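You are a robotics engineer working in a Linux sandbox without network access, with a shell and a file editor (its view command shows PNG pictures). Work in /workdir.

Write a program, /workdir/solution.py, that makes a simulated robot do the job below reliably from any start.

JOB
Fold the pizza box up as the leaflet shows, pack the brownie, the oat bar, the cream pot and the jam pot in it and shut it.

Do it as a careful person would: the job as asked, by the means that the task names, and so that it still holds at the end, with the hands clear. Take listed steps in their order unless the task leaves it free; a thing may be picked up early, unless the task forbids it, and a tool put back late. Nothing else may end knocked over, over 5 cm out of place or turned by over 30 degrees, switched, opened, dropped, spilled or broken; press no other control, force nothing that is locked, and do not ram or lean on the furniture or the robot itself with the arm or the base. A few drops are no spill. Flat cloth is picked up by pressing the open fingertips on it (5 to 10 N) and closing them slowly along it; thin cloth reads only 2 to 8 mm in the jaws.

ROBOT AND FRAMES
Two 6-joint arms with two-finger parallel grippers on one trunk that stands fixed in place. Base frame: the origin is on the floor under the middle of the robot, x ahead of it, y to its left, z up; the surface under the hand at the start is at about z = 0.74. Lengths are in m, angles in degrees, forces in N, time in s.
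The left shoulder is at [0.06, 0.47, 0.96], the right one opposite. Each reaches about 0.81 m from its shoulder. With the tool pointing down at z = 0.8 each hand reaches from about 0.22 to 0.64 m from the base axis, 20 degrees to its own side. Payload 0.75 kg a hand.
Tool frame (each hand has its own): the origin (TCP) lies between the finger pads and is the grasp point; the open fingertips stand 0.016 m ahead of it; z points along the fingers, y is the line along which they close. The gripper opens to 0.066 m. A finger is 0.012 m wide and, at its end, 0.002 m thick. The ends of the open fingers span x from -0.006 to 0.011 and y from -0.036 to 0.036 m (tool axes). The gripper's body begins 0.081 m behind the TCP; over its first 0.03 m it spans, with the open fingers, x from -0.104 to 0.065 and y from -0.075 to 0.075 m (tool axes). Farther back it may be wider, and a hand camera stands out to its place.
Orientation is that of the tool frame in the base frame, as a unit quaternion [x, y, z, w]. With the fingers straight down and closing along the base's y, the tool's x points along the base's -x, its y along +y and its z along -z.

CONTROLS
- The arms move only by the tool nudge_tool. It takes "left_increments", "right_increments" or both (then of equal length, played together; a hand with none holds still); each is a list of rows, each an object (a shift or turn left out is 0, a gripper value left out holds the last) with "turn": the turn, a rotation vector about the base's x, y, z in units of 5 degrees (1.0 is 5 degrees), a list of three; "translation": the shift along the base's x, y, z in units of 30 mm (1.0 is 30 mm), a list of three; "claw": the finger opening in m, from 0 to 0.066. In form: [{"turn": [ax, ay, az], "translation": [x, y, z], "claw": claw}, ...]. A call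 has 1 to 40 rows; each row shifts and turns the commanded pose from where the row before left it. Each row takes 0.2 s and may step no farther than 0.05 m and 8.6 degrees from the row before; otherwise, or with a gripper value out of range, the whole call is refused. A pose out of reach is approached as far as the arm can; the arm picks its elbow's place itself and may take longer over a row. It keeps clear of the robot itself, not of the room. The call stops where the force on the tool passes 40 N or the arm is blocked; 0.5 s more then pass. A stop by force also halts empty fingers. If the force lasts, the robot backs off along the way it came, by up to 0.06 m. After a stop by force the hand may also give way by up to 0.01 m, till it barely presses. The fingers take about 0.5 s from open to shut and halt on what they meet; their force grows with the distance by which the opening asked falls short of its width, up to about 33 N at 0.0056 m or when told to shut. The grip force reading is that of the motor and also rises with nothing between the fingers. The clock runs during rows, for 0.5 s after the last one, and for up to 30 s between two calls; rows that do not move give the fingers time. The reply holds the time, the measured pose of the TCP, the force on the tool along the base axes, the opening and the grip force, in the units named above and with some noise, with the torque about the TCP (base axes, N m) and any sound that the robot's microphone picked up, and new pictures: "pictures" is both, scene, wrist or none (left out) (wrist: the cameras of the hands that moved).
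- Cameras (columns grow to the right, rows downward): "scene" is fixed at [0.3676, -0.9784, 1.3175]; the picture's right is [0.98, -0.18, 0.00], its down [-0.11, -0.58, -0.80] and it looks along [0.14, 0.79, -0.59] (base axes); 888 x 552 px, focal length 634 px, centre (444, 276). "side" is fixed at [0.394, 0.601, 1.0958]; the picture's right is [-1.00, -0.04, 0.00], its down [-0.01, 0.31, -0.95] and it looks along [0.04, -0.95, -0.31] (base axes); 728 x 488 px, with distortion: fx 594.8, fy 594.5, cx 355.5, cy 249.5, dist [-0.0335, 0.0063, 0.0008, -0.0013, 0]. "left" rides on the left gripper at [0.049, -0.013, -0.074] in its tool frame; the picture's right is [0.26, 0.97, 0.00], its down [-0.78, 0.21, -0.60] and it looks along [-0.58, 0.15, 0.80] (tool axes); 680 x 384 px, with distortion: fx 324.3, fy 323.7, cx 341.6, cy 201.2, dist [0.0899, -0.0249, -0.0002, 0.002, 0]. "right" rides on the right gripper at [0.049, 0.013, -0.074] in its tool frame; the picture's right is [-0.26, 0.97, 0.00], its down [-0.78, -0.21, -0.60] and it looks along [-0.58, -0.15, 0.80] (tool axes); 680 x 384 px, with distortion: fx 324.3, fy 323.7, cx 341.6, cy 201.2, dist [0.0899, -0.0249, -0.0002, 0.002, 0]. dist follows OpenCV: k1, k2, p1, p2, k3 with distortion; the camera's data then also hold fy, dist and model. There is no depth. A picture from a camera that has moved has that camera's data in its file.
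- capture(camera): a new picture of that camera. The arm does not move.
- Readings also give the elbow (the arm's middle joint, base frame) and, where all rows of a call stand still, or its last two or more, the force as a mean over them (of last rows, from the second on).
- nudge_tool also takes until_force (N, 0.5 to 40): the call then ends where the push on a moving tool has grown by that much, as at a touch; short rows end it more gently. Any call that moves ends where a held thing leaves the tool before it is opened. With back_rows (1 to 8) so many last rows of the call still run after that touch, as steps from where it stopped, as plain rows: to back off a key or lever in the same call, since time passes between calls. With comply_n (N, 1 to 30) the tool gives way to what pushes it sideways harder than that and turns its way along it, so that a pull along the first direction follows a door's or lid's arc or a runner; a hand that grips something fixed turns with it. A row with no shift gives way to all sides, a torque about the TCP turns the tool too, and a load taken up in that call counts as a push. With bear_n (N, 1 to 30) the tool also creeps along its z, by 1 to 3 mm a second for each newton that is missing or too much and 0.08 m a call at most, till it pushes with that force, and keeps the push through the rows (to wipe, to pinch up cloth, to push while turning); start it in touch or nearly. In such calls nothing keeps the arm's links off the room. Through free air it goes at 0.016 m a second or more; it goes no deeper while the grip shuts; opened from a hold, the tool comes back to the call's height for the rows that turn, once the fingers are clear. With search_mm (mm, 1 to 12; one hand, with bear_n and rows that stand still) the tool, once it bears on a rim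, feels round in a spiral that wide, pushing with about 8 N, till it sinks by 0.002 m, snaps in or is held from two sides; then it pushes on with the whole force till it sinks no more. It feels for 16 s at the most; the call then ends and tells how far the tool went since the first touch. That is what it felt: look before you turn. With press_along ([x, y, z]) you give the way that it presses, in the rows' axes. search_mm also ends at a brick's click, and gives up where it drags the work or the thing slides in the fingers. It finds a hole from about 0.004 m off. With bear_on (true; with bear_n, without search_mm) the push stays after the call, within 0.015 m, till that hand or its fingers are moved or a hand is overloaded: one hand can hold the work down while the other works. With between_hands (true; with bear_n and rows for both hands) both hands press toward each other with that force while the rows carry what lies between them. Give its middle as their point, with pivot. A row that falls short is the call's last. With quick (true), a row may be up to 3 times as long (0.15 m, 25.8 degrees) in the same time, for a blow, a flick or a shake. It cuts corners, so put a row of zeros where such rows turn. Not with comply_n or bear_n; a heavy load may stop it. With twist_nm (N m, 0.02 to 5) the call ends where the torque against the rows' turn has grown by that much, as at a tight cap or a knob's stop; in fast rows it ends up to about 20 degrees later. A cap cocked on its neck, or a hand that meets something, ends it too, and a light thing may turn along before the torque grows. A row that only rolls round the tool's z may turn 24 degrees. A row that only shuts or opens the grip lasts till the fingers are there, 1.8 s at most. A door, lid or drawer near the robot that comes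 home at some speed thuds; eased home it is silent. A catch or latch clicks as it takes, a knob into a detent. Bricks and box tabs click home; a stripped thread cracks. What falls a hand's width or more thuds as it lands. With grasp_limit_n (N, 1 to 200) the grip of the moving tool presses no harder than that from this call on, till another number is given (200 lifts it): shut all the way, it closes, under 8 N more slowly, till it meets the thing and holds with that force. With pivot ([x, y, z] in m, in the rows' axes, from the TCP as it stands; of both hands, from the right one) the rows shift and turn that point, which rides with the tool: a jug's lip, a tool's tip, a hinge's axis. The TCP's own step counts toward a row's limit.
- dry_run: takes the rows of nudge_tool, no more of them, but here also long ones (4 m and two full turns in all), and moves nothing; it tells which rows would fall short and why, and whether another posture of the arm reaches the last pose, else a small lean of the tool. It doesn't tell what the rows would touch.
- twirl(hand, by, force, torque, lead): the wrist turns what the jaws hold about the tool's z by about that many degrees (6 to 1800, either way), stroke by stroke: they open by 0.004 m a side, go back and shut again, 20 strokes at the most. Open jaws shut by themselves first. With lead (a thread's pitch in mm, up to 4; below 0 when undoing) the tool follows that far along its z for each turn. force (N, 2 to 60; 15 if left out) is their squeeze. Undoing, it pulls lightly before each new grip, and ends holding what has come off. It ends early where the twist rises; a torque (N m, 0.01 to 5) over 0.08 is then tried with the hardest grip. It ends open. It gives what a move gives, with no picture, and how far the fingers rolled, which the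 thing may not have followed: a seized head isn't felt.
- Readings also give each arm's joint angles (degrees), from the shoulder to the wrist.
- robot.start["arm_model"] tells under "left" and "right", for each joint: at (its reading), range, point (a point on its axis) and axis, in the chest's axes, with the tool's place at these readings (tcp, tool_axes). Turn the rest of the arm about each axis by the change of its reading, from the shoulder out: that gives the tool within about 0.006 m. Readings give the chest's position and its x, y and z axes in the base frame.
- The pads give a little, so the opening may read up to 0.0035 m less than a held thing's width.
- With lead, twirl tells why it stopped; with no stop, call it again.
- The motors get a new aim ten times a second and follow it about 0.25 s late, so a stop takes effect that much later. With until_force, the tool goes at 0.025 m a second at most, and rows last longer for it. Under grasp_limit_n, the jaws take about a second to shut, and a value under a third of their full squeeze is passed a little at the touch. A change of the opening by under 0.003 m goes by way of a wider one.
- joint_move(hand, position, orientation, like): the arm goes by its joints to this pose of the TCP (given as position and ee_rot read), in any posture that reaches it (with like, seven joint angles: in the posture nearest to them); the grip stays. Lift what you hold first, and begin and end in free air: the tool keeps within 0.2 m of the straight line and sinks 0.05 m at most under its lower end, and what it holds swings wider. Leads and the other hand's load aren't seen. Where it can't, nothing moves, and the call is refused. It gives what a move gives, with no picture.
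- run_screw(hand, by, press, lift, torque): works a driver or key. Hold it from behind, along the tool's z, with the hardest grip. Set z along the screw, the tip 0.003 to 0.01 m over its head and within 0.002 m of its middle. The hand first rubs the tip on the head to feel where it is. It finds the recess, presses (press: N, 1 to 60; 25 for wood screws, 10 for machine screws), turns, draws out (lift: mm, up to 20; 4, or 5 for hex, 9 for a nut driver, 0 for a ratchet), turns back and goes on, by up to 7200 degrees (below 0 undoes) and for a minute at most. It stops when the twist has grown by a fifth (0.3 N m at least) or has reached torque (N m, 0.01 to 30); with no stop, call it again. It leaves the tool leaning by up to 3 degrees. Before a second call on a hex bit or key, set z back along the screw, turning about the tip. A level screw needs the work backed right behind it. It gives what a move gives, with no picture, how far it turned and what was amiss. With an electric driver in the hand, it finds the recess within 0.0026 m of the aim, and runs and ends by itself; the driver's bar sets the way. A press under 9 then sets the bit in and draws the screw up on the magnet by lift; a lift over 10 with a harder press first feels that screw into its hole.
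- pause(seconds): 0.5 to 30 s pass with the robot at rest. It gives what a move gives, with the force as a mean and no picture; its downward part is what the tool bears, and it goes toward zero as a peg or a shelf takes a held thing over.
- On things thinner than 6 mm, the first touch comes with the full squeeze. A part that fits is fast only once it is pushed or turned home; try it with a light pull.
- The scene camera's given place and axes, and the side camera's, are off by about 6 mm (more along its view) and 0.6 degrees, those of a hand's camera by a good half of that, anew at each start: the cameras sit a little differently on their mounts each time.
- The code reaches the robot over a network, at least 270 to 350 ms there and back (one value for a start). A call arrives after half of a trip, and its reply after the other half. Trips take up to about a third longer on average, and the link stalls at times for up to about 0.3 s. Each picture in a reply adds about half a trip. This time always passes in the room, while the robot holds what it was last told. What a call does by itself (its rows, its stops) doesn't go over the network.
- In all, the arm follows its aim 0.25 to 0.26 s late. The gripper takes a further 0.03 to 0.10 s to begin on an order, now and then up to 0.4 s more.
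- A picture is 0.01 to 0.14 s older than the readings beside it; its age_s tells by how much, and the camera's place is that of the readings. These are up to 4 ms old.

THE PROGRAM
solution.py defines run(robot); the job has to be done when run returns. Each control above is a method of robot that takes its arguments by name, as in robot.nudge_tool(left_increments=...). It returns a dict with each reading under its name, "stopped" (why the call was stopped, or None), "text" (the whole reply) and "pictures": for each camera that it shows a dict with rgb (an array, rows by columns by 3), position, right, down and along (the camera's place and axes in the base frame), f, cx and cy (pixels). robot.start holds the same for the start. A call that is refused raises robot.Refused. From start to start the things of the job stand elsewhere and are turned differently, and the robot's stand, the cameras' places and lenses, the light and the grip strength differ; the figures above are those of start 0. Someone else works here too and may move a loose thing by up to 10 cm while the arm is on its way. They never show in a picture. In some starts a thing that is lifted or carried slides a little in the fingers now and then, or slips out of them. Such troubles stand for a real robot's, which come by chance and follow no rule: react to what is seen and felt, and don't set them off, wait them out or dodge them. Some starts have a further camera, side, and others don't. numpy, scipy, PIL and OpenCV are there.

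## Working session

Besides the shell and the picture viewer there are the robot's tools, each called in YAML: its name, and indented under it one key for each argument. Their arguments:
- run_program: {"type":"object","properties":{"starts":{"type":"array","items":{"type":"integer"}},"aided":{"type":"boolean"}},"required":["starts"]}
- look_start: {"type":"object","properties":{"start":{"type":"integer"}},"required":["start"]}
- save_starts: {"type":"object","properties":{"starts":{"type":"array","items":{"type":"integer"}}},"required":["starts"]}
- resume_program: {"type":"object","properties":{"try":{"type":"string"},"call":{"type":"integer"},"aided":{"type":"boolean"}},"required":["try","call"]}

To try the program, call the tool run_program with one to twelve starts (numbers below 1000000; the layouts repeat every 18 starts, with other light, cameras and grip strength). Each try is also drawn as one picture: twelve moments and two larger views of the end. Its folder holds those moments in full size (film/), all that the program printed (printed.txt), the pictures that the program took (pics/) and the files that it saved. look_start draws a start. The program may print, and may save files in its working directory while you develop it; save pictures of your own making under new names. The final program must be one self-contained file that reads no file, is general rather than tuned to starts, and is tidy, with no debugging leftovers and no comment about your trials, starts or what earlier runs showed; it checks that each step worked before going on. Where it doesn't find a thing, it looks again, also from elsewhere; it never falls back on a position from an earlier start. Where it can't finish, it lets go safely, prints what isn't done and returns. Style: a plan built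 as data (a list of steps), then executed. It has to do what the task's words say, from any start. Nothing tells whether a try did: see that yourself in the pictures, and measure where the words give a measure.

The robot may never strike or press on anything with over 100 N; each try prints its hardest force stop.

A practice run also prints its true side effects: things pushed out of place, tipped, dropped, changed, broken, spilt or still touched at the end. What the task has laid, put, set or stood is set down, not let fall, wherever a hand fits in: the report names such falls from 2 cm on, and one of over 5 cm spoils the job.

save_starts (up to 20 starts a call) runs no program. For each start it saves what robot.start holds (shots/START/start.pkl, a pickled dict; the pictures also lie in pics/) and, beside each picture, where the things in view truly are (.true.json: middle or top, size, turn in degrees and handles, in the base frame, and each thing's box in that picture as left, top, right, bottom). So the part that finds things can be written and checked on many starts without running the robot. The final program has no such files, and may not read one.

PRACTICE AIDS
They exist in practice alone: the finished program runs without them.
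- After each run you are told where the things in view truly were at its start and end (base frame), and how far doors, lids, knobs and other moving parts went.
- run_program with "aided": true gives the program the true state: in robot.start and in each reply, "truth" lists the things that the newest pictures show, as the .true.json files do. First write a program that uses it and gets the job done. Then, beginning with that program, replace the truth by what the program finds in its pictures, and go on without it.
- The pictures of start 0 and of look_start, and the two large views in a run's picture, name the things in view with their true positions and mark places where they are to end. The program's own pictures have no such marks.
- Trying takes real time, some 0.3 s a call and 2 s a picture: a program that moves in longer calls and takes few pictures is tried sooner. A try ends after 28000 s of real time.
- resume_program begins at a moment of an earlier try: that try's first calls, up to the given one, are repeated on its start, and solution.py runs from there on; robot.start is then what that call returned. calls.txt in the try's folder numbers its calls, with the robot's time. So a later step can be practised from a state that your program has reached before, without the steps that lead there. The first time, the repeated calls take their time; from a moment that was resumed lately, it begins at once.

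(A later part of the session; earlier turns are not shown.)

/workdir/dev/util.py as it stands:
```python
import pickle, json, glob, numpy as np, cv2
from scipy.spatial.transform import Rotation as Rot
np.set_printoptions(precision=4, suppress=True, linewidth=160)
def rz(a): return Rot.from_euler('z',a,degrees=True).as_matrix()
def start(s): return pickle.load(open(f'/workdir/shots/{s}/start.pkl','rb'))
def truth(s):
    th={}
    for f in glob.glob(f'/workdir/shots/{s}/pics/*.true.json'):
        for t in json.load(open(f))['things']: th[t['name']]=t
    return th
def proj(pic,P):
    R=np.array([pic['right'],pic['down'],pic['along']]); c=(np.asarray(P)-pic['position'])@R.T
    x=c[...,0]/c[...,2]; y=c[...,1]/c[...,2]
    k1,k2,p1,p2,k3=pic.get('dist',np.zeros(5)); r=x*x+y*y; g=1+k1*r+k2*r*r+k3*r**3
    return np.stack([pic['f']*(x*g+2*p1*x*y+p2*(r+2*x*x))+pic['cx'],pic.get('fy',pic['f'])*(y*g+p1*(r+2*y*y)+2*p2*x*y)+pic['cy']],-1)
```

```bash
cd /workdir/dev; cat src/m3_arm.py src/m4_job.py src/m8_plan.py src/dev.py
```

```text
FRICTION = vec(0.15, 0.75, 0.4, 0.1, 0.15, 0.15)
STIFFNESS = vec(2.2, 4.4, 4, 1.35, 2.5, 0.18)
# Rays of the right hand's camera in the tool's axes: its middle, and one that passes clear of the fingers.
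AHEAD, ABOVE_TIPS = vec(-0.58, -0.15, 0.8), vec(-0.33, -0.09, 0.94)


def down(azimuth):
    """Fingers straight down, with the camera's side toward this azimuth."""
    return turn(Z, azimuth) @ np.diag([1.0, -1, -1])


class Arm:
    """Moves one hand's fingertips to true poses in the base frame, allowing for the joints' errors, friction and give."""

    def __init__(self, job, name):
        self.job, self.name, self.chain = job, name, job.sight.chains[name]
        self.slack = np.zeros(6)
        self.claw = self.claw_sent = self.width
        self.anchor()

    def reading(self, name):
        return np.array(self.job.reply[f'{self.name}_{name}'])

    @property
    def q(self):
        tool = Pose(1000 * self.reading('position'), Rotation.from_quat(self.reading('ee_rot')).as_matrix())
        return self.chain.inverse(tool @ Pose(TIP), self.reading('joint angles')[Chain.JOINTS])[0]

    @property
    def pose(self):
        return self.job.sight.hand(self.name, self.q)

    @property
    def width(self):
        return 1000 * float(self.reading('gripper_width'))

    def anchor(self):
        """Reckon the next move from where the hand has come to rest."""
        self.q_goal, self.goal, self.load = self.q, self.pose, np.zeros(6)
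        self.aim = self.chain.forward(self.q_goal + FRICTION * self.slack)[0]

    def solve(self, pose, q=None):
        """The joint readings at which the fingertips have this pose, and how far they miss it."""
        sight, miss = self.job.sight, 0
        if q is None:
            way = pose.p - 200 * pose.R[:, 2] - self.chain.points[0]
            mirror = np.sign(self.chain.axes[0, 2])
            q = vec(mirror * np.degrees(np.arctan2(way[1], way[0])), 25, 80, 0, 70, 0)
            q[5] = mirror * rotvec(self.chain.forward(q)[0].R.T @ pose.R)[2]
        for _ in range(2):
            bend = sight.bend(self.name, q)
            q, miss = self.chain.inverse(pose + -sight[self.name + ' foot'], q + bend)
            q = q - bend
        return q, miss

    def reaches(self, pose):
        """Whether the pose is in easy reach."""
        q, miss = self.solve(pose)
        return miss < 1 and q[2] > 36

    def easier(self, path):
        """Which of two ways round, 1 or -1, the wrist takes a path with less strain."""
        return min((1, -1), key=lambda side: max(abs(q[5]) + 100 * miss for q, miss in map(self.solve, path(side))))

    def facing(self, target, R, distance, ray=AHEAD):
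        """A pose in reach from which the hand's camera has a point in view, along this ray."""
        pose = Pose(target - R @ ((distance * ray + vec(46, 13, -90)) * [1, 1 if self.name == 'right' else -1, 1]), R)
        for _ in range(15):
            if not self.reaches(pose):
                pose += 20 * unit((self.chain.points[0] - pose.p) * [1, 1, 0])
        return pose

    def rows_to(self, q, claw):
        """The rows that take the command on to these joint readings. Small changes of the opening are held back, since the jaws would open wide for them."""
        self.slack = np.clip(self.slack + (q - self.q_goal) / 0.12, -1, 1)
        if self.load[2] < -10:
            self.slack[1] = max(self.slack[1], 0.2)
        pose, axes, points = self.chain.forward(q)
        give = (np.cross(axes, pose.p - points) @ self.load[:3] + axes @ self.load[3:]) / 1000 / STIFFNESS
        aim = self.chain.forward(q + FRICTION * self.slack + give)[0]
        shift, spin = aim(-TIP) - self.aim(-TIP), rotvec(aim.R @ self.aim.R.T)
        count = int(max(np.linalg.norm(shift) / 49, np.linalg.norm(spin) / 8.5)) + 1
        self.q_goal, self.aim = q, aim
        row, claw = {'translation': (shift / count / 30).tolist(), 'turn': (spin / count / 5).tolist()}, float(np.clip(claw, 0, OPEN))
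        if abs(claw - self.claw_sent) > 3.05 or claw == OPEN:
            row['claw'], self.claw_sent = claw / 1000, claw
        return [row] * count

    def send(self, rows, free, **options):
        for first in range(0, len(rows), 40):
            reply = self.job.call('nudge_tool', **{self.name + '_increments': rows[first:first + 40]}, **options)
            if reply['stopped']:
                self.slack, self.claw_sent = np.zeros(6), self.width
                break
        if free or reply['stopped']:
            self.anchor()
        return reply

    def move(self, *path, claw=None, step=30, spin=7, free=True, push=None, wait=0, **options):
        """Go straight from pose to pose; claw may list one opening for each. push is the force and the torque
        (N mm, about the fingertips) to put on what the fingers touch; in touch it lasts till another is given."""
        rows, stops, start = [], [], self.load
        end = push if push is not None else np.zeros(6) if free else start
        for pose, self.claw in zip(path, np.broadcast_to(self.claw if claw is None else claw, len(path))):
            count = int(max(np.linalg.norm(pose.p - self.goal.p) / step, np.linalg.norm(rotvec(pose.R @ self.goal.R.T)) / spin)) + 1
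            stops += [(self.goal.toward(pose, i / count), self.claw) for i in range(1, count + 1)]
            self.goal = pose
        stops += stops[-1:] * wait
        for i, (pose, opening) in enumerate(stops, 1):
            q, miss = self.solve(pose, self.q_goal)
            if miss > 6:
                raise Trouble(f'the {self.name} hand cannot reach {pose.p.round()}')
            self.load = start + (end - start) * min(1, i / min(3, len(stops)))
            rows += self.rows_to(q, opening)
        return self.send(rows, free, **options)

    def travel(self, pose, claw=None, height=850):
        """Go to a pose by the joints, through free air, with the fingertips at that height or higher on the way."""
        self.claw = self.claw if claw is None else claw
        q, miss = self.solve(pose)
        if miss > 2:
            raise Trouble(f'the {self.name} hand cannot reach {pose.p.round()}')
        stops = [self.solve(self.goal + max(0, height - self.goal.p[2]) * Z, self.q_goal)[0], self.solve(pose + max(0, height - pose.p[2]) * Z, q)[0], q]
        rows, self.goal, self.load = [], pose, np.zeros(6)
        for stop in stops:
            start = self.q_goal
            count = int(np.max(np.abs(stop - start) / [5, 5, 5, 7, 7, 7.5]) + 0.9)
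            for i in range(1, count + 1):
                rows += self.rows_to(start + (stop - start) * i / count, self.claw)
        return self.send(rows or self.rows_to(q, self.claw), True)

    def park(self):
        """Get out of the other hand's way and out of the pictures."""
        pose = Pose([370, 520, 980], down(180)) if self.name == 'left' else Pose([330, -430, 1010], down(190))
        if np.linalg.norm(self.goal.p - pose.p) > 30:
            self.travel(pose, claw=OPEN, height=900 if self.name == 'left' else 1000)

    def settle(self, pose, within=1.2, tries=3, **options):
        """Correct what the soft joints have left of a move."""
        for _ in range(tries):
            now = self.pose
            if np.linalg.norm(now.p - pose.p) < within and np.linalg.norm(rotvec(now.R @ pose.R.T)) < 0.6 * within:
                break
            self.move(pose, wait=1, **options)


class Cell:
    """The robot, its arms and what it has seen."""

    def __init__(self, robot):
        self.robot, self.reply, self.clicks = robot, robot.start, 0
        chest = Pose(1000 * np.array(self.reply['chest position']), np.array(self.reply['chest axes']).T)
        self.sight = Sight({hand: Chain(self.reply['arm_model'][hand], chest) for hand in ('right', 'left')})
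        self.right, self.left = Arm(self, 'right'), Arm(self, 'left')

    def call(self, control, **arguments):
        reply = getattr(self.robot, control)(**arguments)
        self.reply = {**self.reply, **reply}
        self.clicks += str(reply.get('heard')).count('click')
        return reply

    def picture(self, camera):
        data = self.call('capture', camera=camera)['pictures'][camera]
        if camera == 'scene':
            return Picture(camera, data)
        arm = getattr(self, camera)
        return Picture(camera, data, arm.q, arm.width)


class Job(Cell):
    """The robot at work on the box."""

    def __init__(self, robot):
        super().__init__(robot)
        self.snacks, self.edge, self.station = snacks(), None, None

    def look(self, ranges=None, shift=6):
        """See where the box lies, and how the creases named stand within their ranges."""
        sight, ranges = self.sight, ranges or {}
        cameras = ['scene', 'right'] if sight.angles['back wall'] < 15 else ['right', 'scene'] if sight.angles['lid'] > 80 else ['right']
        for attempt in range(4):
            pictures = [self.picture(camera) for camera in cameras]
            if sight.observe(pictures, ranges, shift + 5 * attempt):
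                return
            for picture in pictures[:attempt + 1]:
                if sight.find_box(picture, 130, 36, ~sight.moved(ranges).any(1)) and sight.observe(pictures, ranges, 3):
                    return
            self.overlook(*[(0, 0), (60, -30), (-40, 30), (0, 0)][attempt])
        raise Trouble('the box cannot be made out')

    def overlook(self, along=0, azimuth=0):
        """Bring the right hand's camera over the box, high enough to clear a lid that stands up."""
        box = self.sight.box
        self.right.travel(self.right.facing(box([0, along, 0]), box.R @ down(azimuth), 350, ABOVE_TIPS), claw=OPEN, height=1000 * (self.sight.angles['back wall'] > 15))

    def clear_way(self, arm):
        (self.left if arm is self.right else self.right).park()

    def look_down(self, ranges=None, shift=3):
        self.clear_way(self.right)
        self.overlook()
        self.look(ranges, shift)

    def hover(self, place, claw=OPEN):
        """Bring the right hand to a pose that goes with the box, and look; again if the box has been moved meanwhile."""
        for _ in range(3):
            pose = place()
            if np.linalg.norm(self.right.goal.p - pose.p) < 25 and np.linalg.norm(rotvec(self.right.goal.R @ pose.R.T)) < 8:
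                return
            self.right.travel(pose, claw=claw)
            self.look(shift=2)
        raise Trouble('the box does not stay in its place')


VIEWS = {'right': [((0, 40), 0, (0, 0), 280), ((0, -80), 70, (0, 20), 200), ((0, 200), -70, (20, 0), 210), ((0, 130), 20, (0, -35), 200)],
         'left': [((0, -60), -70, (0, 0), 360), ((0, -100), -120, (20, 0), 280), ((0, -100), -10, (25, 0), 260), ((0, -80), -60, (20, 15), 290)]}


def table_edge(sight, picture):
    """How far ahead the table's near edge lies: where its wood begins, to the right of the robot's middle."""
    xs, ys = np.meshgrid(np.arange(120, 420, 4), np.arange(-600, 100, 10))
    pixels = picture.project(sight.eye(picture).inv()(np.dstack([xs, ys, np.full(xs.shape, sight.box.p[2])])))
    u, v = np.moveaxis(np.clip(pixels, 0, picture.size - 1).astype(int), -1, 0)
    red, _, blue = np.moveaxis(cv2.blur(picture.rgb, (3, 3))[v, u].astype(float), -1, 0)
    wood = picture.shows(pixels) & (red > 1.45 * blue + 10) & (red > 0.3 * picture.bright)
    share = wood.mean(0)
    return xs[0, np.argmax(share > 0.35 * share.max())]


def card_share(job, picture, points):
    """At what share of these points, given in the box frame, a picture shows white card."""
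    job.sight.mask_fingers(picture)
    pixels = picture.project((job.sight.eye(picture).inv() @ job.sight.box)(points))
    u, v = pixels[picture.shows(pixels)].astype(int).T
    light, _, yellow = against_wood(picture.rgb)[v, u].T
    return np.mean((light > -0.7) & (yellow < -0.17)) if len(u) else 0


def survey(job):
    """Find the blank, and learn the right arm's errors from pictures of it taken in several postures."""
    sight, arm = job.sight, job.right
    job.left.park()
    for spot in ([330, -420, 1020], [300, -150, 1050], [350, -600, 1000]):
        arm.travel(Pose(spot, down(180)))
        scene = job.picture('scene')
        if sight.find_box(scene, 190, 54):
            break
    else:
        raise Trouble('the blank is not to be seen')
    job.edge = table_edge(sight, scene)
    calibrate(job, job.right)


def calibrate(job, arm):
    """Learn an arm's errors from pictures of the blank taken in several postures."""
    sight = job.sight
    for target, azimuth, lean, distance in VIEWS[arm.name]:
        arm.travel(arm.facing(sight.box([*target, 0]), sight.box.R @ turn([*lean, 0], 1) @ down(azimuth), distance))
        picture = job.picture(arm.name)
        sight.see_fingers(picture)
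        if not sight.update(picture):
            job.look(shift=20)


PLAN = [
    (survey,),
    (make_room,),
    (fold, 'right side', 85, 156),
    (set_station, 105, -275, 170),
    (fold, 'left side', 83, 156),
    (fold_ear, 'right front ear', 62, 125),
    (fold_ear, 'left front ear', 62, 125),
    (fold_ear, 'right back ear', 84, 152),
    (fold_ear, 'left back ear', 84, 152),
    (fold, 'wall top', 55, 113),
    (fold, 'front wall', 52, 93),
    (lock_front,),
    (set_station, 95, -350, 198),
    (fold, 'right lid wing', 85, 158),
    (fold, 'left lid wing', 85, 158),
    (fold, 'lid flap', 62, 118),
    (set_station, 75, -205, 187, 14),
    (hold_front,),
    (lift_lid,),
    (raise_lid,),
    (let_go,),
    (pack, 'brownie'),
    (pack, 'oat bar'),
    (pack, 'jam pot'),
    (pack, 'cream pot'),
    (check_packing,),
    (shut_lid,)]


import pickle, time, os, traceback
np.set_printoptions(precision=1, suppress=True, linewidth=220)
SH={'right side':'RS','left side':'LS','right front ear':'RFE','left front ear':'LFE','right back ear':'RBE','left back ear':'LBE','front wall':'FW','wall top':'WT','inner wall':'IW','back wall':'BW','right lid wing':'RW','left lid wing':'LW','lid flap':'LF'}
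class Dev:
    log=[]; n=0; states={}; th={}; new={}; job=None; tag=''; loud=False; cut=None; show=(); split=0
Dev.say=print; Dev.last=['','']
def print(*a):
    t=' '.join(map(str,a)); Dev.last.append(t); open('dev.txt','a').write(t+'\n')
def _call(self, control, **kw):
    rep=Dev.call0(self,control,**kw); Dev.n+=1; Dev.job=self
    keep={k:v for k,v in rep.items() if k!='pictures'}
    if rep.get('pictures'): keep['pictures']={c:{**d,'rgb':cv2.imencode('.jpg',np.asarray(d['rgb']),[1,96,cv2.IMWRITE_JPEG_SAMPLING_FACTOR,cv2.IMWRITE_JPEG_SAMPLING_FACTOR_444])[1]} for c,d in rep['pictures'].items()}
    Dev.log.append((Dev.tag,keep,(control,kw,(self.sight.x.copy(),self.sight.P.copy()) if rep.get('pictures') else None),Dev.n))
    Dev.new={t['name']:t for t in rep.get('truth',[])} if rep.get('pictures') else {}; Dev.th.update(Dev.new)
    return rep
Dev.call0=Cell.call; Cell.call=_call
def truth(name): return Dev.th.get('pizza box '+name,{}).get('now',np.nan)
def _send(self,rows,free,**kw):
    loud=Dev.loud==3 or (Dev.loud and not free and (Dev.loud==2 or 'grasp_limit_n' in kw))
    if loud and Dev.split and len(rows)>Dev.split:
        for i in range(0,len(rows),Dev.split):
            rep=_send(self,rows[i:i+Dev.split],free,**kw)
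            if rep['stopped']: break
        return rep
    if loud: kw.setdefault('pictures','wrist')
    goal=self.goal; rep=Dev.send0(self,rows,free,**kw)
    extra=' | '.join(l for l in rep['text'].split('\n') if not l.startswith(('left','right','clock','chest','stopped','stops so','picture','truth')) and l.strip())[:150]
    if 'out of reach' in rep['text']: print('  SHORT',Dev.n,Dev.tag,[v for k,v in rep.items() if 'out of reach' in k])
    if loud or rep["stopped"] or 'sound' in rep['text']:
        if Dev.cut and self.name=='right':
            a,b=Dev.cut.tips(); where=f"in{a} out{b} F={(self.reading('wrist_force')@Dev.cut.frame.R).round()} slid={self.job.sight.box.inv()(np.array(Dev.th['pizza box']['centre'])*1000)@PANELS[Dev.cut.name].out:.0f} q4={self.q[3]:.0f},{self.q[4]:.0f}"
        else:
            B=self.job.sight.box; now=self.pose; where=f"p={B.inv()(now.p)} d={(now.p-goal.p)@B.R} dr={rotvec(now.R@goal.R.T)@B.R} F={(self.reading('wrist_force')@B.R).round()}"
        print(Dev.n,Dev.tag,self.name[0],where,f"w={self.width:.1f} g={self.reading('finger_force'):.0f}",(rep['stopped'] or '')[:80],extra,(' '.join(f'{SH.get(n,n)}={truth(n)}' for n in Dev.show) if Dev.show else tstr()) if rep.get('pictures') else '')
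    return rep
Dev.send0=Arm.send; Arm.send=_send
def _sec(self,job,name):
    Dev.sec0(self,job,name); Dev.cut=self
Dev.sec0=Section.__init__; Section.__init__=_sec
def _look(self,ranges=None,shift=6):
    t=time.process_time(); n=Dev.n; Dev.look0(self,ranges,shift); S=self.sight
    b=Dev.th.get('pizza box'); err=f"box={S['box'][[0,1,3]].round()}"+(f" e={S['box'][:2]-np.array(b['centre'][:2])*1000}" if b else '')
    bad=' '.join(f'{SH.get(k,k)}={S.angles[k]:.0f}/{truth(k):.0f}' for k in NAMES if k in (ranges or {}) or abs(S.angles[k]-truth(k))>4)
    if ranges or Dev.n>n+2 or bad: print('  see',Dev.n,Dev.tag,'RETRY'*(Dev.n>n+2),bad,err,'t=%.0f'%self.reply['clock'])
    mark(self,None)
Dev.look0=Job.look; Job.look=_look
def _spot(sight,picture,snack,near,span):
    score,pose=Dev.spot0(sight,picture,snack,near,span); t=Dev.th.get(snack.name); e=''
    if t and score>.2:
        c=1000*np.array(t['centre']); e=f"e={(pose.p-c)[:2]} eyaw={(rotvec(pose.R)[2]-t['yaw']+snack.symmetry/2)%snack.symmetry-snack.symmetry/2:.0f} z={c[2]:.0f} tilt={t['tilt']} inbox={sight.box.inv()(pose.p)[:2].round()}"
    print('  spot',Dev.n,Dev.tag,picture.camera[0],snack.name,span,'%.2f'%score,pose.p.round(),e); return score,pose
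Dev.spot0=spot; spot=_spot
def _carry(job,arm,snack,take,leave,clear):
    print('  carry',Dev.n,arm.name,snack.name,'tilt %.0f'%np.degrees(np.arccos(-take.R[2,2])),'room %.0f'%room(job,snack,take),'t=%.0f'%job.reply['clock']); Dev.carry0(job,arm,snack,take,leave,clear)
Dev.carry0=carry; carry=_carry
def _share(job,picture,points):
    v=Dev.share0(job,picture,points); print('  share',Dev.n,Dev.tag,'%.2f'%v,tstr()); return v
Dev.share0=card_share; card_share=_share
def tstr():
    out=' '.join(f"{SH.get(n[10:],n[10:])}={t['now']:.0f}" for n,t in sorted(Dev.th.items()) if 'now' in t and abs(t['now'])>.5)
    if 'pizza box' in Dev.th:
        b=Dev.th['pizza box']; out+=f" box={np.array(b['centre'])*1000} {b['yaw']} tilt={b['tilt']}"
    return out
def tag(t): Dev.tag=t
def snap(job,cam='scene'): return job.picture(cam)
def mark(job,name=''):
    S=job.sight
    Dev.states[Dev.n]=dict(x=S.x.copy(),P=S.P.copy(),reply={k:v for k,v in job.reply.items() if k!='pictures'},th=dict(Dev.th),
        extra={k:v for k,v in vars(job).items() if k not in('robot','reply','sight','left','right','snacks') and not callable(v)},
        snacks={k:v.pose and (v.pose.p,v.pose.R) for k,v in job.snacks.items()},
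        arms={a.name:dict(slack=a.slack,claw=a.claw,q_goal=a.q_goal,load=a.load,goal=(a.goal.p,a.goal.R),aim=(a.aim.p,a.aim.R)) for a in(job.left,job.right)})
    if name is not None: print('MARK',Dev.n,name,'t=%.0f'%job.reply['clock'])
def restore(robot,run,n):
    import glob
    d=[f for f in sorted(glob.glob(f'/workdir/runs/{run}*/states.pkl'))][0]; Dev.states=pickle.load(open(d,'rb')); st=Dev.states[n]; Dev.states={k:v for k,v in Dev.states.items() if k<=n}
    class R:
        start={**st['reply'],**robot.start}
        def __getattr__(s,k): return getattr(robot,k)
    job=Job(R()); job.sight.x,job.sight.P=st['x'],st['P']; Dev.n=n; Dev.th=st['th']; vars(job).update(st['extra']); job.snacks=snacks()
    for k,v in st.get('snacks',{}).items(): job.snacks[k].pose=v and Pose(*v)
    for a in(job.left,job.right):
        v=dict(st['arms'][a.name]); v['claw_sent']=v['claw']; v['goal']=Pose(*v['goal']); v['aim']=Pose(*v['aim']); vars(a).update(v)
    return job
def steps(job,plan,loud=()):
    for f,*args in plan:
        Dev.loud=3*(f.__name__ in loud)
        tag(' '.join([f.__name__[:5]]+[SH.get(a,a) for a in args[:1] if isinstance(a,str)])); Dev.cut=None; f(job,*args); mark(job,Dev.tag)
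def run(robot):
    try: main(robot)
    except Trouble as e: print('TROUBLE',Dev.n,Dev.tag,e)
    except Exception: print('CRASH',Dev.n,Dev.tag,traceback.format_exc()[-900:])
    finally:
        snap(Dev.job)
        print('END',tstr()); os.rename('dev.txt','dev.log') if os.path.exists('dev.txt') else 0; Dev.say(Dev.last[-2][:250],Dev.last[-1][:200],sep='\n')
        Dev.log.append(('start',dict(robot.start),None,-1))
        pickle.dump(Dev.log,open('log.pkl','wb')); pickle.dump(Dev.states,open('states.pkl','wb'))
```

```bash
cd /workdir/dev; cat src/m7_a_snack.py src/m7_pack.py
```

```text
def dark_brown(light, red, yellow):
    return ramp(light, -0.3, -0.6) * ramp(yellow, 0, -0.12) * np.interp(cv2.blur(red - 0.7 * yellow, (3, 3)), [0, 0.07, 0.3, 0.4], [0, 1, 1, 0])


def orange(light, red, yellow):
    return ramp(cv2.morphologyEx(yellow, cv2.MORPH_CLOSE, np.ones((7, 7))), 0.09, 0.2) * ramp(red, -0.08, 0)


def bright_red(light, red, yellow):
    return cv2.morphologyEx(ramp(red - 0.7 * yellow, 0.22, 0.42), cv2.MORPH_CLOSE, np.ones((9, 9)))


def printed_white(light, red, yellow):
    ground = cv2.morphologyEx(light, cv2.MORPH_CLOSE, np.ones((7, 7)))
    white = ramp(cv2.dilate(yellow, np.ones((5, 5))), -0.08, -0.2) * ramp(red - 0.7 * yellow, 0.2, 0.1) * ramp(ground, -0.5, -0.25)
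    bluer = cv2.medianBlur(np.uint8(np.clip(128 + 80 * (red + yellow), 0, 255)), 13) / 80 - 1.6 - (red + yellow)
    return np.minimum(1, 12 * cv2.blur(np.float32(white * ramp(ground - light, 0.03, 0.12) * ramp(bluer, 0.02, 0.08)), (13, 13)))


class Snack:
    """A thing to pack: its size and colour, the turn that leaves it looking the same, and its spot in the box (x, y, azimuth)."""

    def __init__(self, name, size, colour, symmetry, spot):
        self.name, self.size, self.colour, self.symmetry, self.spot = name, vec(*size), colour, symmetry, spot
        self.round, self.pose = symmetry < 90, None

    def rim(self, yaw):
        if self.round:
            return self.size[0] / 2 * polar(np.arange(0, 360, 10)).T
        return (np.array([(1, 1), (-1, 1), (-1, -1), (1, -1)]) * self.size[:2] / 2) @ turn(Z, yaw)[:2, :2].T

    def stencils(self, yaw, foot):
        """Weights for the colour in and round its outline, and for the edges along its top, with its foot seen so far off."""
        def filled(points):
            mask = np.zeros((131, 131), np.uint8)
            cv2.fillConvexPoly(mask, cv2.convexHull(np.int32(np.round(16 * (points + 65)))), 255, cv2.LINE_AA, 4)
            return np.float32(mask) / 255

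        top = filled(self.rim(yaw))
        body = top if self.round else filled(np.vstack([self.rim(yaw), self.rim(yaw) + foot]))
        ring = cv2.dilate(body, np.ones((17, 17))) - body
        slope = slope_of(cv2.GaussianBlur(top, (0, 0), 0.8))
        return body / body.sum() - 0.7 * ring / ring.sum(), slope ** 2 / np.sum(np.abs(slope) ** 2)


def snacks():
    return {snack.name: snack for snack in [
        Snack('brownie', (52, 52, 24), dark_brown, 90, (-27, 41, 90)), Snack('oat bar', (75, 40, 20), orange, 180, (-30, -33, 90)),
        Snack('jam pot', (45, 45, 21), bright_red, 30, (32, -42, 90)), Snack('cream pot', (45, 45, 21), printed_white, 30, (42, 29, 0))]}


def slope_of(level):
    return (cv2.Sobel(level, cv2.CV_32F, 1, 0) + 1j * cv2.Sobel(level, cv2.CV_32F, 0, 1)) / 8


def match(sight, picture, snack, near, span, turns):
    """The score and the pose of the best fit of a snack standing within span of a pose, in a view laid out from above at 1 mm a pixel."""
    eye, centre = sight.eye(picture), near.p + snack.size[2] * Z
    ys, xs = np.mgrid[-span - 65:span + 66, -span - 65:span + 66]
    pixels = picture.project(eye.inv()(centre + np.dstack([xs, ys, 0 * xs])))
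    seen = np.float32(picture.shows(pixels))
    shades = cv2.split(cv2.remap(against_wood(picture.rgb), np.float32(pixels), None, cv2.INTER_LINEAR))
    colour = snack.colour(*shades) * seen
    slopes = [weight * slope_of(shade) for weight, shade in zip((1, 2, 2), shades)]
    edges = seen * sum(slope ** 2 for slope in slopes) / (sum(np.abs(slope) ** 2 for slope in slopes) + 0.02 ** 2)
    foot = (eye.p - centre)[:2] * snack.size[2] / (eye.p - near.p)[2]
    fits = []
    for yaw in rotvec(near.R)[2] + (vec(0) if snack.round else turns):
        area, rim = snack.stencils(yaw, foot)
        inside, along, across = (cv2.matchTemplate(np.float32(a), np.float32(b), cv2.TM_CCORR) for a, b in ((colour, area), (edges.real, rim.real), (edges.imag, rim.imag)))
        _, best, _, (u, v) = cv2.minMaxLoc(np.maximum(inside, 0) * (0.5 + np.maximum(along + across, 0)))
        fits.append((best, u - span, v - span, yaw))
    best, x, y, yaw = max(fits)
    return best, Pose(near.p + [x, y, 0], turn(Z, yaw))


def spot(sight, picture, snack, near, span):
    """How well, and where, a picture shows a snack standing within span of a pose."""
    sight.mask_fingers(picture)
    _, pose = match(sight, picture, snack, near, span, np.arange(0, snack.symmetry, 15) - snack.symmetry / 2)
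    return match(sight, picture, snack, pose, 12, np.arange(-12, 13, 2))


TRAY = 5
LIKELY, SURE = 0.35, 0.55


def grip_at(place, azimuth, tilt):
    """The pose that holds a snack standing at this place, with the hand leaning toward its camera's side."""
    return Pose(place + 7 * Z, turn(Z, azimuth) @ turn(Y, tilt) @ down(0))


def backed_off(grip):
    """The pose from which a hand's camera has what it is to grip in full view."""
    return grip @ Pose(-75 * Z)


def in_box(job, snack):
    return np.abs(job.sight.box.inv()(snack.pose.p)[:2]).max() < 70


def opening_for(job, snack):
    return min(OPEN, snack.size[1] + 10) if in_box(job, snack) else OPEN


def room(job, snack, grip):
    """How far the open fingers would stay from the other snacks and from the box's walls."""
    def fingers(height):
        return grip([(0, side * (opening_for(job, snack) / 2 + 2 + 0.5 * height), -height) for side in (1, -1)])

    beyond = np.abs(job.sight.box.inv()(fingers(36))[:, :2]).max(1) - 88
    gaps = [(np.abs(other.pose.inv()(fingers(15))) - other.size / 2)[:, :2].max(1) for other in job.snacks.values() if other.pose and other is not snack]
    return np.min([-beyond if in_box(job, snack) else beyond, *gaps])


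def choose_grips(job, arm, snack, place, azimuths, tilts):
    """The most upright poses in which an arm can take a snack and set it down at a place."""
    def strain(pose):
        return abs(arm.solve(pose)[0][5])

    for tilt in tilts:
        takes = [grip_at(snack.pose.p, rotvec(snack.pose.R)[2] + change, tilt) for change in range(0, 360, snack.symmetry)]
        leaves = [grip_at(place, azimuth, tilt) for azimuth in azimuths]
        takes, leaves = ([pose for pose in poses if all(map(arm.reaches, (pose, pose + 60 * Z, backed_off(pose))))] for poses in (takes, leaves))
        if takes and leaves:
            return min(takes, key=lambda pose: strain(pose) - 15 * min(8, room(job, snack, pose))), min(leaves, key=strain)
    return None


def relay(job):
    """A place on the table that both hands reach."""
    return vec(max(job.edge + 45, 320), -56, job.sight.box.p[2])


def next_move(job, snack):
    """The arm that takes a snack on, its two poses and how high it carries: the right into the box, or either to the relay."""
    box = job.sight.box
    grips = choose_grips(job, job.right, snack, box([*snack.spot[:2], CARD]), job.sight['box'][3] + snack.spot[2] + vec(0, 180), (0, 10))
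    if grips:
        return job.right, *grips, 65
    for tilt in (0, 10, 20, 30, 40, 50):
        for arm, azimuths in ((job.left, (120, 90, 150)), (job.right, (240, 270, 210))):
            grips = choose_grips(job, arm, snack, relay(job), azimuths, [tilt])
            if grips:
                return arm, *grips, 45
    raise Trouble(f'the {snack.name} is out of reach')


def search(job, snack):
    """Look for a snack from high up: over its last place, then all over the table. Notes the others that come into plain view."""
    sight, left, right = job.sight, job.left, job.right
    views = [(left, (360, 240)), (left, (360, 120)), (left, (440, 240)), (left, (480, 160)), (right, relay(job)[:2]), (right, sight.box.p[:2]),
             (left, (280, 200)), (left, (480, 280)), (left, (280, 120)), (left, (440, 120)), (left, (540, 0))]
    if snack.pose:
        views.insert(0, (left if snack.pose.p[1] > -20 else right, snack.pose.p[:2]))
    snack.pose, best = None, LIKELY
    for arm, place in views:
        point = vec(*place, sight.box.p[2] + TRAY)
        way = arm.chain.points[0] - point
        job.clear_way(arm)
        arm.travel(arm.facing(point, down(np.degrees(np.arctan2(way[1], way[0]))), 350, ABOVE_TIPS), claw=OPEN, height=950 * (arm is right))
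        picture = job.picture(arm.name)
        for other in job.snacks.values():
            if other is snack or not other.pose:
                score, pose = spot(sight, picture, other, Pose(point), 260)
                if other is snack and score > best:
                    snack.pose, best = pose, score
                elif score > SURE:
                    other.pose = pose
        if best > SURE:
            break
    if not snack.pose:
        raise Trouble(f'the {snack.name} is not to be seen')


def see(job, arm, snack):
    """Look for a snack about its last place from where a hand is. False if it had to be looked for from elsewhere."""
    score, pose = spot(job.sight, job.picture(arm.name), snack, snack.pose, 100)
    if score > LIKELY:
        snack.pose = pose
    else:
        search(job, snack)
    return score > LIKELY


def carry(job, arm, snack, take, leave, clear):
    """Pick a snack up and set it down; give up if a last look finds it moved, or as soon as it is not in the fingers."""
    def held():
        return snack.size[1] - 14 < arm.width < snack.size[1] + 5

    height = job.sight.box.p[2] + clear
    arm.move(take + 45 * Z, take + 30 * Z, claw=opening_for(job, snack), step=15)
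    arm.settle(take + 30 * Z)
    _, found = spot(job.sight, job.picture(arm.name), snack, snack.pose, 50)
    if np.linalg.norm(found.p - snack.pose.p) > 7:
        arm.move(take + 45 * Z, backed_off(take), claw=[arm.claw, OPEN], step=15)
        return
    arm.move(take, step=8)
    arm.settle(take, tries=2)
    arm.move(arm.goal, claw=0, free=False, wait=6, grasp_limit_n=4)
    over, floor = Pose([*leave.p[:2], height], leave.R), leave.p[2] - 7
    for stage in [lambda: arm.move(Pose([*take.p[:2], height], take.R), step=12), lambda: arm.travel(over, height=0), lambda: arm.settle(over, 2),
                  lambda: arm.move(leave + 10 * Z, step=10), lambda: arm.settle(leave + 8 * Z, tries=2),
                  lambda: arm.move(leave, step=3, wait=1), lambda: arm.settle(leave, tries=1)]:
        if not held():
            floor = job.sight.box.p[2] + TRAY
            break
        stage()
    snack.pose = Pose([*arm.pose.p[:2], floor], leave.R @ take.R.T @ snack.pose.R)
    arm.move(arm.goal, claw=min(OPEN, snack.size[1] + 9), free=False, wait=4, grasp_limit_n=200)
    arm.move(arm.goal + 35 * Z, backed_off(arm.goal), claw=[arm.claw, OPEN], step=15)


def packed(job, snack):
    """Whether a snack lies in its spot in the box, or elsewhere in it where the fingers do not get round it."""
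    if not in_box(job, snack):
        return False
    astray = np.linalg.norm(job.sight.box.inv()(snack.pose.p)[:2] - snack.spot[:2])
    return astray < 16 or room(job, snack, next_move(job, snack)[1]) < 0


def pack(job, name):
    """Put a snack in its spot in the box."""
    snack = job.snacks[name]
    if not snack.pose:
        search(job, snack)
    for _ in range(10):
        if packed(job, snack):
            return
        if next_move(job, snack)[0] is job.right:
            job.look_down()
        arm, take, leave, clear = next_move(job, snack)
        job.clear_way(arm)
        arm.travel(backed_off(take), claw=OPEN, height=880)
        before = snack.pose
        if see(job, arm, snack):
            change = before.inv() @ snack.pose
            if np.linalg.norm(change.p) < 20 and np.linalg.norm(rotvec(change.R)) < 15:
                carry(job, arm, snack, snack.pose @ before.inv() @ take, leave, clear)
                see(job, arm, snack)
    raise Trouble(f'the {name} does not get into the box')


def check_packing(job):
    """See that all the snacks are in the box, and pack again any that is not."""
    for name, snack in job.snacks.items():
        job.look_down()
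        see(job, job.right, snack)
        pack(job, name)
```

```bash
cd /workdir; ls runs/099_start83 runs/099_start83/film; grep -n "carry\|spot" runs/099_start83/dev.log | sed -n 1,60p | cut -c1-170
```

```text
runs/099_start83:
calls.txt
dev.log
film
film.png
log.pkl
pics
printed.txt
solution.py
states.pkl

runs/099_start83/film:
00_0s.png
01_144s.png
02_286s.png
03_449s.png
04_639s.png
05_764s.png
06_856s.png
07_925s.png
08_1074s.png
09_1259s.png
10_1398s.png
11_1538s.png
96:  spot 579 pack brownie l brownie 260 0.92 [472.  70. 745.] e=[-3.  2.] eyaw=-1 z=757 tilt=0 inbox=[-103. -269.]
97:  spot 579 pack brownie l oat bar 260 0.29 [380.  93. 745.] e=[-4.  5.] eyaw=2 z=755 tilt=0 inbox=[ -14. -303.]
98:  spot 579 pack brownie l jam pot 260 1.36 [404. 193. 745.] e=[-2.  1.] eyaw=10 z=755 tilt=0 inbox=[ -50. -399.]
99:  spot 579 pack brownie l cream pot 260 0.67 [493. 176. 745.] e=[-2.  0.] eyaw=10 z=755 tilt=0 inbox=[-136. -371.]
100:  spot 581 pack brownie l brownie 100 0.84 [477.  70. 745.] e=[2. 2.] eyaw=-1 z=757 tilt=0 inbox=[-108. -268.]
101:  carry 581 left brownie tilt 10 room 41 t=1251
102:  spot 584 pack brownie l brownie 50 0.78 [477.  70. 745.] e=[2. 2.] eyaw=-1 z=757 tilt=0 inbox=[-108. -268.]
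103:  spot 600 pack brownie l brownie 100 0.74 [327. -54. 740.] e=[-0.7  2.5] eyaw=-2 z=752 tilt=0 inbox=[  56. -164.]
105:  spot 605 pack brownie r brownie 100 0.85 [326. -60. 740.] e=[-1.7 -3.5] eyaw=2 z=752 tilt=0 inbox=[  57. -157.]
106:  carry 605 right brownie tilt 0 room 21 t=1294
107:  spot 610 pack brownie r brownie 50 0.78 [325. -58. 740.] e=[-2.7 -1.5] eyaw=-0 z=752 tilt=0 inbox=[  58. -159.]
108:  spot 624 pack brownie r brownie 100 0.83 [ 430. -249.  743.] e=[-2.5 -5.7] eyaw=-0 z=755 tilt=0 inbox=[-24.  44.]
110:  spot 627 pack oat bar l oat bar 260 0.30 [381.  89. 745.] e=[-3.  1.] eyaw=0 z=755 tilt=0 inbox=[ -14. -298.]
111:  spot 629 pack oat bar l oat bar 260 0.63 [380.  89. 745.] e=[-4.  1.] eyaw=0 z=755 tilt=0 inbox=[ -13. -298.]
112:  spot 631 pack oat bar l oat bar 100 0.77 [381.  82. 745.] e=[-3. -6.] eyaw=2 z=755 tilt=0 inbox=[ -14. -291.]
113:  carry 631 left oat bar tilt 10 room 77 t=1343
114:  spot 636 pack oat bar l oat bar 50 0.63 [386.  89. 745.] e=[2. 1.] eyaw=-2 z=755 tilt=0 inbox=[ -19. -297.]
115:  spot 638 pack oat bar l oat bar 100 0.66 [381.  81. 745.] e=[-3. -7.] eyaw=2 z=755 tilt=0 inbox=[ -13. -290.]
116:  spot 640 pack oat bar l oat bar 100 0.56 [380.  80. 745.] e=[-4. -8.] eyaw=0 z=755 tilt=0 inbox=[ -12. -289.]
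117:  carry 640 left oat bar tilt 10 room 78 t=1355
118:  spot 645 pack oat bar l oat bar 50 0.60 [384.  82. 745.] e=[ 0. -6.] eyaw=0 z=755 tilt=0 inbox=[ -17. -290.]
119:  spot 658 pack oat bar l oat bar 100 0.73 [323. -48. 740.] e=[-1.  2.] eyaw=2 z=750 tilt=0 inbox=[  59. -168.]
121:  spot 663 pack oat bar r oat bar 100 0.78 [325. -52. 740.] e=[ 1. -2.] eyaw=0 z=750 tilt=0 inbox=[  58. -164.]
122:  carry 663 right oat bar tilt 0 room 55 t=1398
123:  spot 666 pack oat bar r oat bar 50 0.82 [324. -52. 740.] e=[ 0. -2.] eyaw=-2 z=750 tilt=0 inbox=[  59. -164.]
125:  spot 675 pack oat bar r oat bar 100 1.00 [ 406. -135.  745.] e=[-3.9  9.4] eyaw=1 z=776 tilt=43 inbox=[-13. -73.]
127:  spot 679 pack oat bar r oat bar 100 0.70 [ 409. -135.  745.] e=[-0.9  9.4] eyaw=1 z=776 tilt=43 inbox=[-16. -73.]
128:  carry 679 right oat bar tilt 0 room -17 t=1430
129:  spot 681 pack oat bar r oat bar 50 0.72 [ 405. -126.  745.] e=[-4.9 18.4] eyaw=3 z=776 tilt=43 inbox=[-13. -82.]
130:  spot 683 pack oat bar r oat bar 100 0.67 [ 407. -134.  745.] e=[-2.9 10.4] eyaw=1 z=776 tilt=43 inbox=[-14. -74.]
132:  spot 687 pack oat bar r oat bar 100 0.69 [ 408. -135.  745.] e=[-1.9  9.4] eyaw=1 z=776 tilt=43 inbox=[-15. -73.]
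133:  carry 687 right oat bar tilt 0 room -17 t=1446
134:  spot 692 pack oat bar r oat bar 50 0.73 [ 414. -125.  745.] e=[ 4.1 19.4] eyaw=-14 z=776 tilt=43 inbox=[-22. -82.]
135:  spot 694 pack oat bar r oat bar 100 0.63 [ 410. -135.  745.] e=[0.1 9.4] eyaw=-7 z=776 tilt=43 inbox=[-17. -73.]
137:  spot 698 pack oat bar r oat bar 100 0.73 [ 411. -135.  745.] e=[1.1 9.4] eyaw=-9 z=776 tilt=43 inbox=[-18. -72.]
138:  carry 698 right oat bar tilt 0 room -17 t=1465
139:  spot 700 pack oat bar r oat bar 50 0.73 [ 407. -127.  745.] e=[-2.9 17.4] eyaw=2 z=776 tilt=43 inbox=[-15. -81.]
140:  spot 702 pack oat bar r oat bar 100 0.66 [ 412. -133.  745.] e=[ 2.1 11.4] eyaw=-11 z=776 tilt=43 inbox=[-19. -74.]
142:  spot 706 pack oat bar r oat bar 100 0.71 [ 411. -135.  745.] e=[1.1 9.4] eyaw=-9 z=776 tilt=43 inbox=[-18. -72.]
143:  carry 706 right oat bar tilt 0 room -18 t=1480
144:  spot 708 pack oat bar r oat bar 50 0.73 [ 407. -126.  745.] e=[-2.9 18.4] eyaw=2 z=776 tilt=43 inbox=[-15. -82.]
145:  spot 710 pack oat bar r oat bar 100 0.66 [ 411. -135.  745.] e=[1.1 9.4] eyaw=-9 z=776 tilt=43 inbox=[-18. -72.]
147:  spot 714 pack oat bar r oat bar 100 0.73 [ 411. -135.  745.] e=[1.1 9.4] eyaw=-9 z=776 tilt=43 inbox=[-18. -72.]
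148:  carry 714 right oat bar tilt 0 room -17 t=1496
149:  spot 717 pack oat bar r oat bar 50 0.69 [ 406. -127.  745.] e=[-3.9 17.4] eyaw=2 z=776 tilt=43 inbox=[-14. -81.]
150:  spot 719 pack oat bar r oat bar 100 0.65 [ 412. -133.  745.] e=[ 2.1 11.4] eyaw=-11 z=776 tilt=43 inbox=[-19. -74.]
152:  spot 723 pack oat bar r oat bar 100 0.70 [ 411. -135.  745.] e=[1.1 9.4] eyaw=-9 z=776 tilt=43 inbox=[-18. -72.]
153:  carry 723 right oat bar tilt 0 room -17 t=1512
154:  spot 728 pack oat bar r oat bar 50 0.72 [ 408. -126.  745.] e=[-1.9 18.4] eyaw=2 z=776 tilt=43 inbox=[-16. -82.]
155:  spot 730 pack oat bar r oat bar 100 0.62 [ 411. -135.  745.] e=[1.1 9.4] eyaw=-9 z=776 tilt=43 inbox=[-18. -72.]
157:  spot 734 pack oat bar r oat bar 100 0.76 [ 411. -135.  745.] e=[1.1 9.4] eyaw=-11 z=776 tilt=43 inbox=[-18. -73.]
158:  carry 734 right oat bar tilt 0 room -18 t=1531
159:  spot 736 pack oat bar r oat bar 50 0.71 [ 408. -127.  745.] e=[-1.9 17.4] eyaw=2 z=776 tilt=43 inbox=[-16. -81.]
160:  spot 738 pack oat bar r oat bar 100 0.66 [ 412. -135.  745.] e=[2.1 9.4] eyaw=-11 z=776 tilt=43 inbox=[-19. -72.]
```

```bash
cd /workdir/dev; cat lg.py; cat v.py; cat ../runs/099_start83/printed.txt | tail -20 | cut -c1-400
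```

```text
# lg.py run a b : compact list of calls
from off import *
rn=sys.argv[1]; a,b=map(int,sys.argv[2:4]); log=load(rn); E=entries(log); job=cell(log); S=job.sight
st=pickle.load(open(glob.glob(f'/workdir/runs/{rn}*')[0]+'/states.pkl','rb'))
for n in range(1,b+1):
    e=E[n]; job.reply={**job.reply,**e[1]}
    if n in st: S.x=st[n]['x']
    if n<a: continue
    c,kw,_=e[2]
    if c=='capture': print(n,'cap',kw['camera']); continue
    h='left' if 'left_increments' in kw else 'right'; arm=getattr(job,h); now=S.box.inv()@arm.pose; half=now.R[:,1]*arm.width/2
    print(n,e[0],h[0],len(kw.get(h+'_increments',[])),{k:v for k,v in kw.items() if 'incr' not in k and k!='pictures'},[round(1000*r['claw'],1) if 'claw' in r else '-' for r in kw.get(h+'_increments',[])][:12] if 'grasp_limit_n' in kw else '',now.p-half,now.p+half,'w=%.1f g=%.0f'%(arm.width,arm.reading('finger_force')),(arm.reading('wrist_force')@S.box.R).round(),(e[1].get('stopped') or '')[:70],e[1].get('heard') or '')
# usage: v.py run cols width  n:cam[:x0,y0,x1,y1] ...
import sys,glob
from util import *
r=sys.argv[1].split('_'); run=sorted(glob.glob(f'/workdir/runs/{int(r[0]):03d}_*'+(f'start{r[1]}' if r[1:] else '')))[0]; cols,w=int(sys.argv[2]),int(sys.argv[3])
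log=pickle.load(open(run+'/log.pkl','rb')); ims=[]
ent={e[3] if len(e)>3 else i+1:e for i,e in enumerate(log)}
for a in sys.argv[4:]:
    t=a.split(':'); cam={'r':'right','l':'left','s':'scene','d':'side'}[t[1]]
    ns=[int(t[0])] if '-' not in t[0] else range(int(t[0].split('-')[0]),int(t[0].split('-')[1])+1)
    for n in ns:
        if n not in ent or cam not in ent[n][1].get('pictures',{}): continue
        im=ent[n][1]['pictures'][cam]['rgb']; im=(im if im.ndim==3 else cv2.imdecode(im,1))[:,:,::-1]
        if len(t)>2: c=list(map(int,t[2].split(','))); im=im[c[1]:c[3],c[0]:c[2]]
        im=(255*(im/255.)**.8).astype(np.uint8)
        im=cv2.resize(im,(w,int(im.shape[0]*w/im.shape[1])),interpolation=cv2.INTER_AREA if w<im.shape[1] else cv2.INTER_CUBIC)
        cv2.putText(im,f'{n} {ent[n][0]}',(4,16),0,.55,(0,0,255),2); ims.append(im)
h=max(i.shape[0] for i in ims); ims=[np.pad(i,((0,h-i.shape[0]),(0,0),(0,0))) for i in ims]
while len(ims)%cols: ims.append(np.zeros_like(ims[0]))
cv2.imwrite('/workdir/dev/a.png',np.vstack([np.hstack(ims[r:r+cols]) for r in range(0,len(ims),cols)]))
TROUBLE 738 pack oat bar the oat bar does not get into the box
END BW=41 FW=89 IW=84 LBE=87 LFE=90 LW=91 LS=90 lid=13 LF=75 RBE=87 RFE=90 RW=96 RS=90 WT=95 box=[ 401. -204.  741.] -173.0 tilt=0
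```

```bash
cd /workdir/dev; python3 lg.py 099_start83 660 676; python3 v.py 099_83 2 680 666:r 675:r 679:r 739:s:300,150,700,400; grep -n "^67[0-9]\|^66[5-9]" ../runs/099_start83/calls.txt | cut -c1-250
```

```text
660 pack oat bar r 8 {}  [ 71.3  15.9 239.3] [ 71.  -50.2 238.3] w=66.1 g=0 [-0.  1.  2.]  
661 cap right
662 pack oat bar r 17 {}  [  31.6 -179.9   77.2] [  91.3 -151.7   79.7] w=66.1 g=0 [-1. -1.  3.]  
663 cap right
664 pack oat bar r 4 {}  [  27.8 -175.9   37.4] [  88.6 -150.    37.3] w=66.1 g=0 [-1. -0.  2.]  
665 pack oat bar r 2 {}  [  27.6 -178.1   36.4] [  88.2 -151.7   36.3] w=66.1 g=0 [5. 6. 2.]  
666 cap right
667 pack oat bar r 4 {}  [  27.8 -175.     5.9] [  88.6 -149.     6.3] w=66.1 g=0 [2. 2. 3.]  
668 pack oat bar r 2 {}  [  27.2 -178.4    6.6] [  88.1 -152.7    6.4] w=66.1 g=0 [4. 5. 2.]  
669 pack oat bar r 2 {}  [  26.7 -177.4    6.7] [  87.4 -151.4    6.7] w=66.1 g=0 [ 0.  2. -0.]  
670 pack oat bar r 7 {'grasp_limit_n': 4} [0.0, '-', '-', '-', '-', '-', '-'] [  38.5 -172.3    6.9] [  74.4 -156.7    6.8] w=39.1 g=3 [-1. -2.  2.]  
671 pack oat bar r 5 {}  [  39.8 -171.4   56.3] [  75.7 -155.7   56.7] w=39.1 g=2 [ 0.  0. -5.]  
672 pack oat bar r 4 {}  [-40.5 -34.6  68.9] [-17.1 -34.7  68.8] w=23.4 g=0 [ 4.  3. -1.] stopped in row 4 (right hand): the held thing left the tool; the comma 
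673 pack oat bar r 5 {'grasp_limit_n': 200} [49.0, '-', '-', '-', '-'] [-53.5 -34.9  69. ] [ -4.2 -35.   68.9] w=49.3 g=0 [ 0. -0.  0.]  
674 pack oat bar r 6 {}  [-63.6 -34.6 135.8] [  2.5 -34.9 136.2] w=66.1 g=0 [-0. -1. -4.]  
675 cap right
676 pack oat bar r 18 {}  [ 68.2  13.4 246.7] [ 69.  -52.6 243.4] w=66.1 g=0 [-3. -2.  3.]  
665:665 1401.8 s nudge_tool
666:666 1402.2 s capture
667:667 1404.2 s nudge_tool
668:668 1405.5 s nudge_tool
669:669 1406.8 s nudge_tool
670:670 1410.8 s nudge_tool
671:671 1412.7 s nudge_tool
672:672 1415.2 s nudge_tool
673:673 1417.3 s nudge_tool
674:674 1419.5 s nudge_tool
675:675 1419.8 s capture
676:676 1424.9 s nudge_tool
677:677 1425.3 s capture
678:678 1429.8 s nudge_tool
679:679 1430.1 s capture
```

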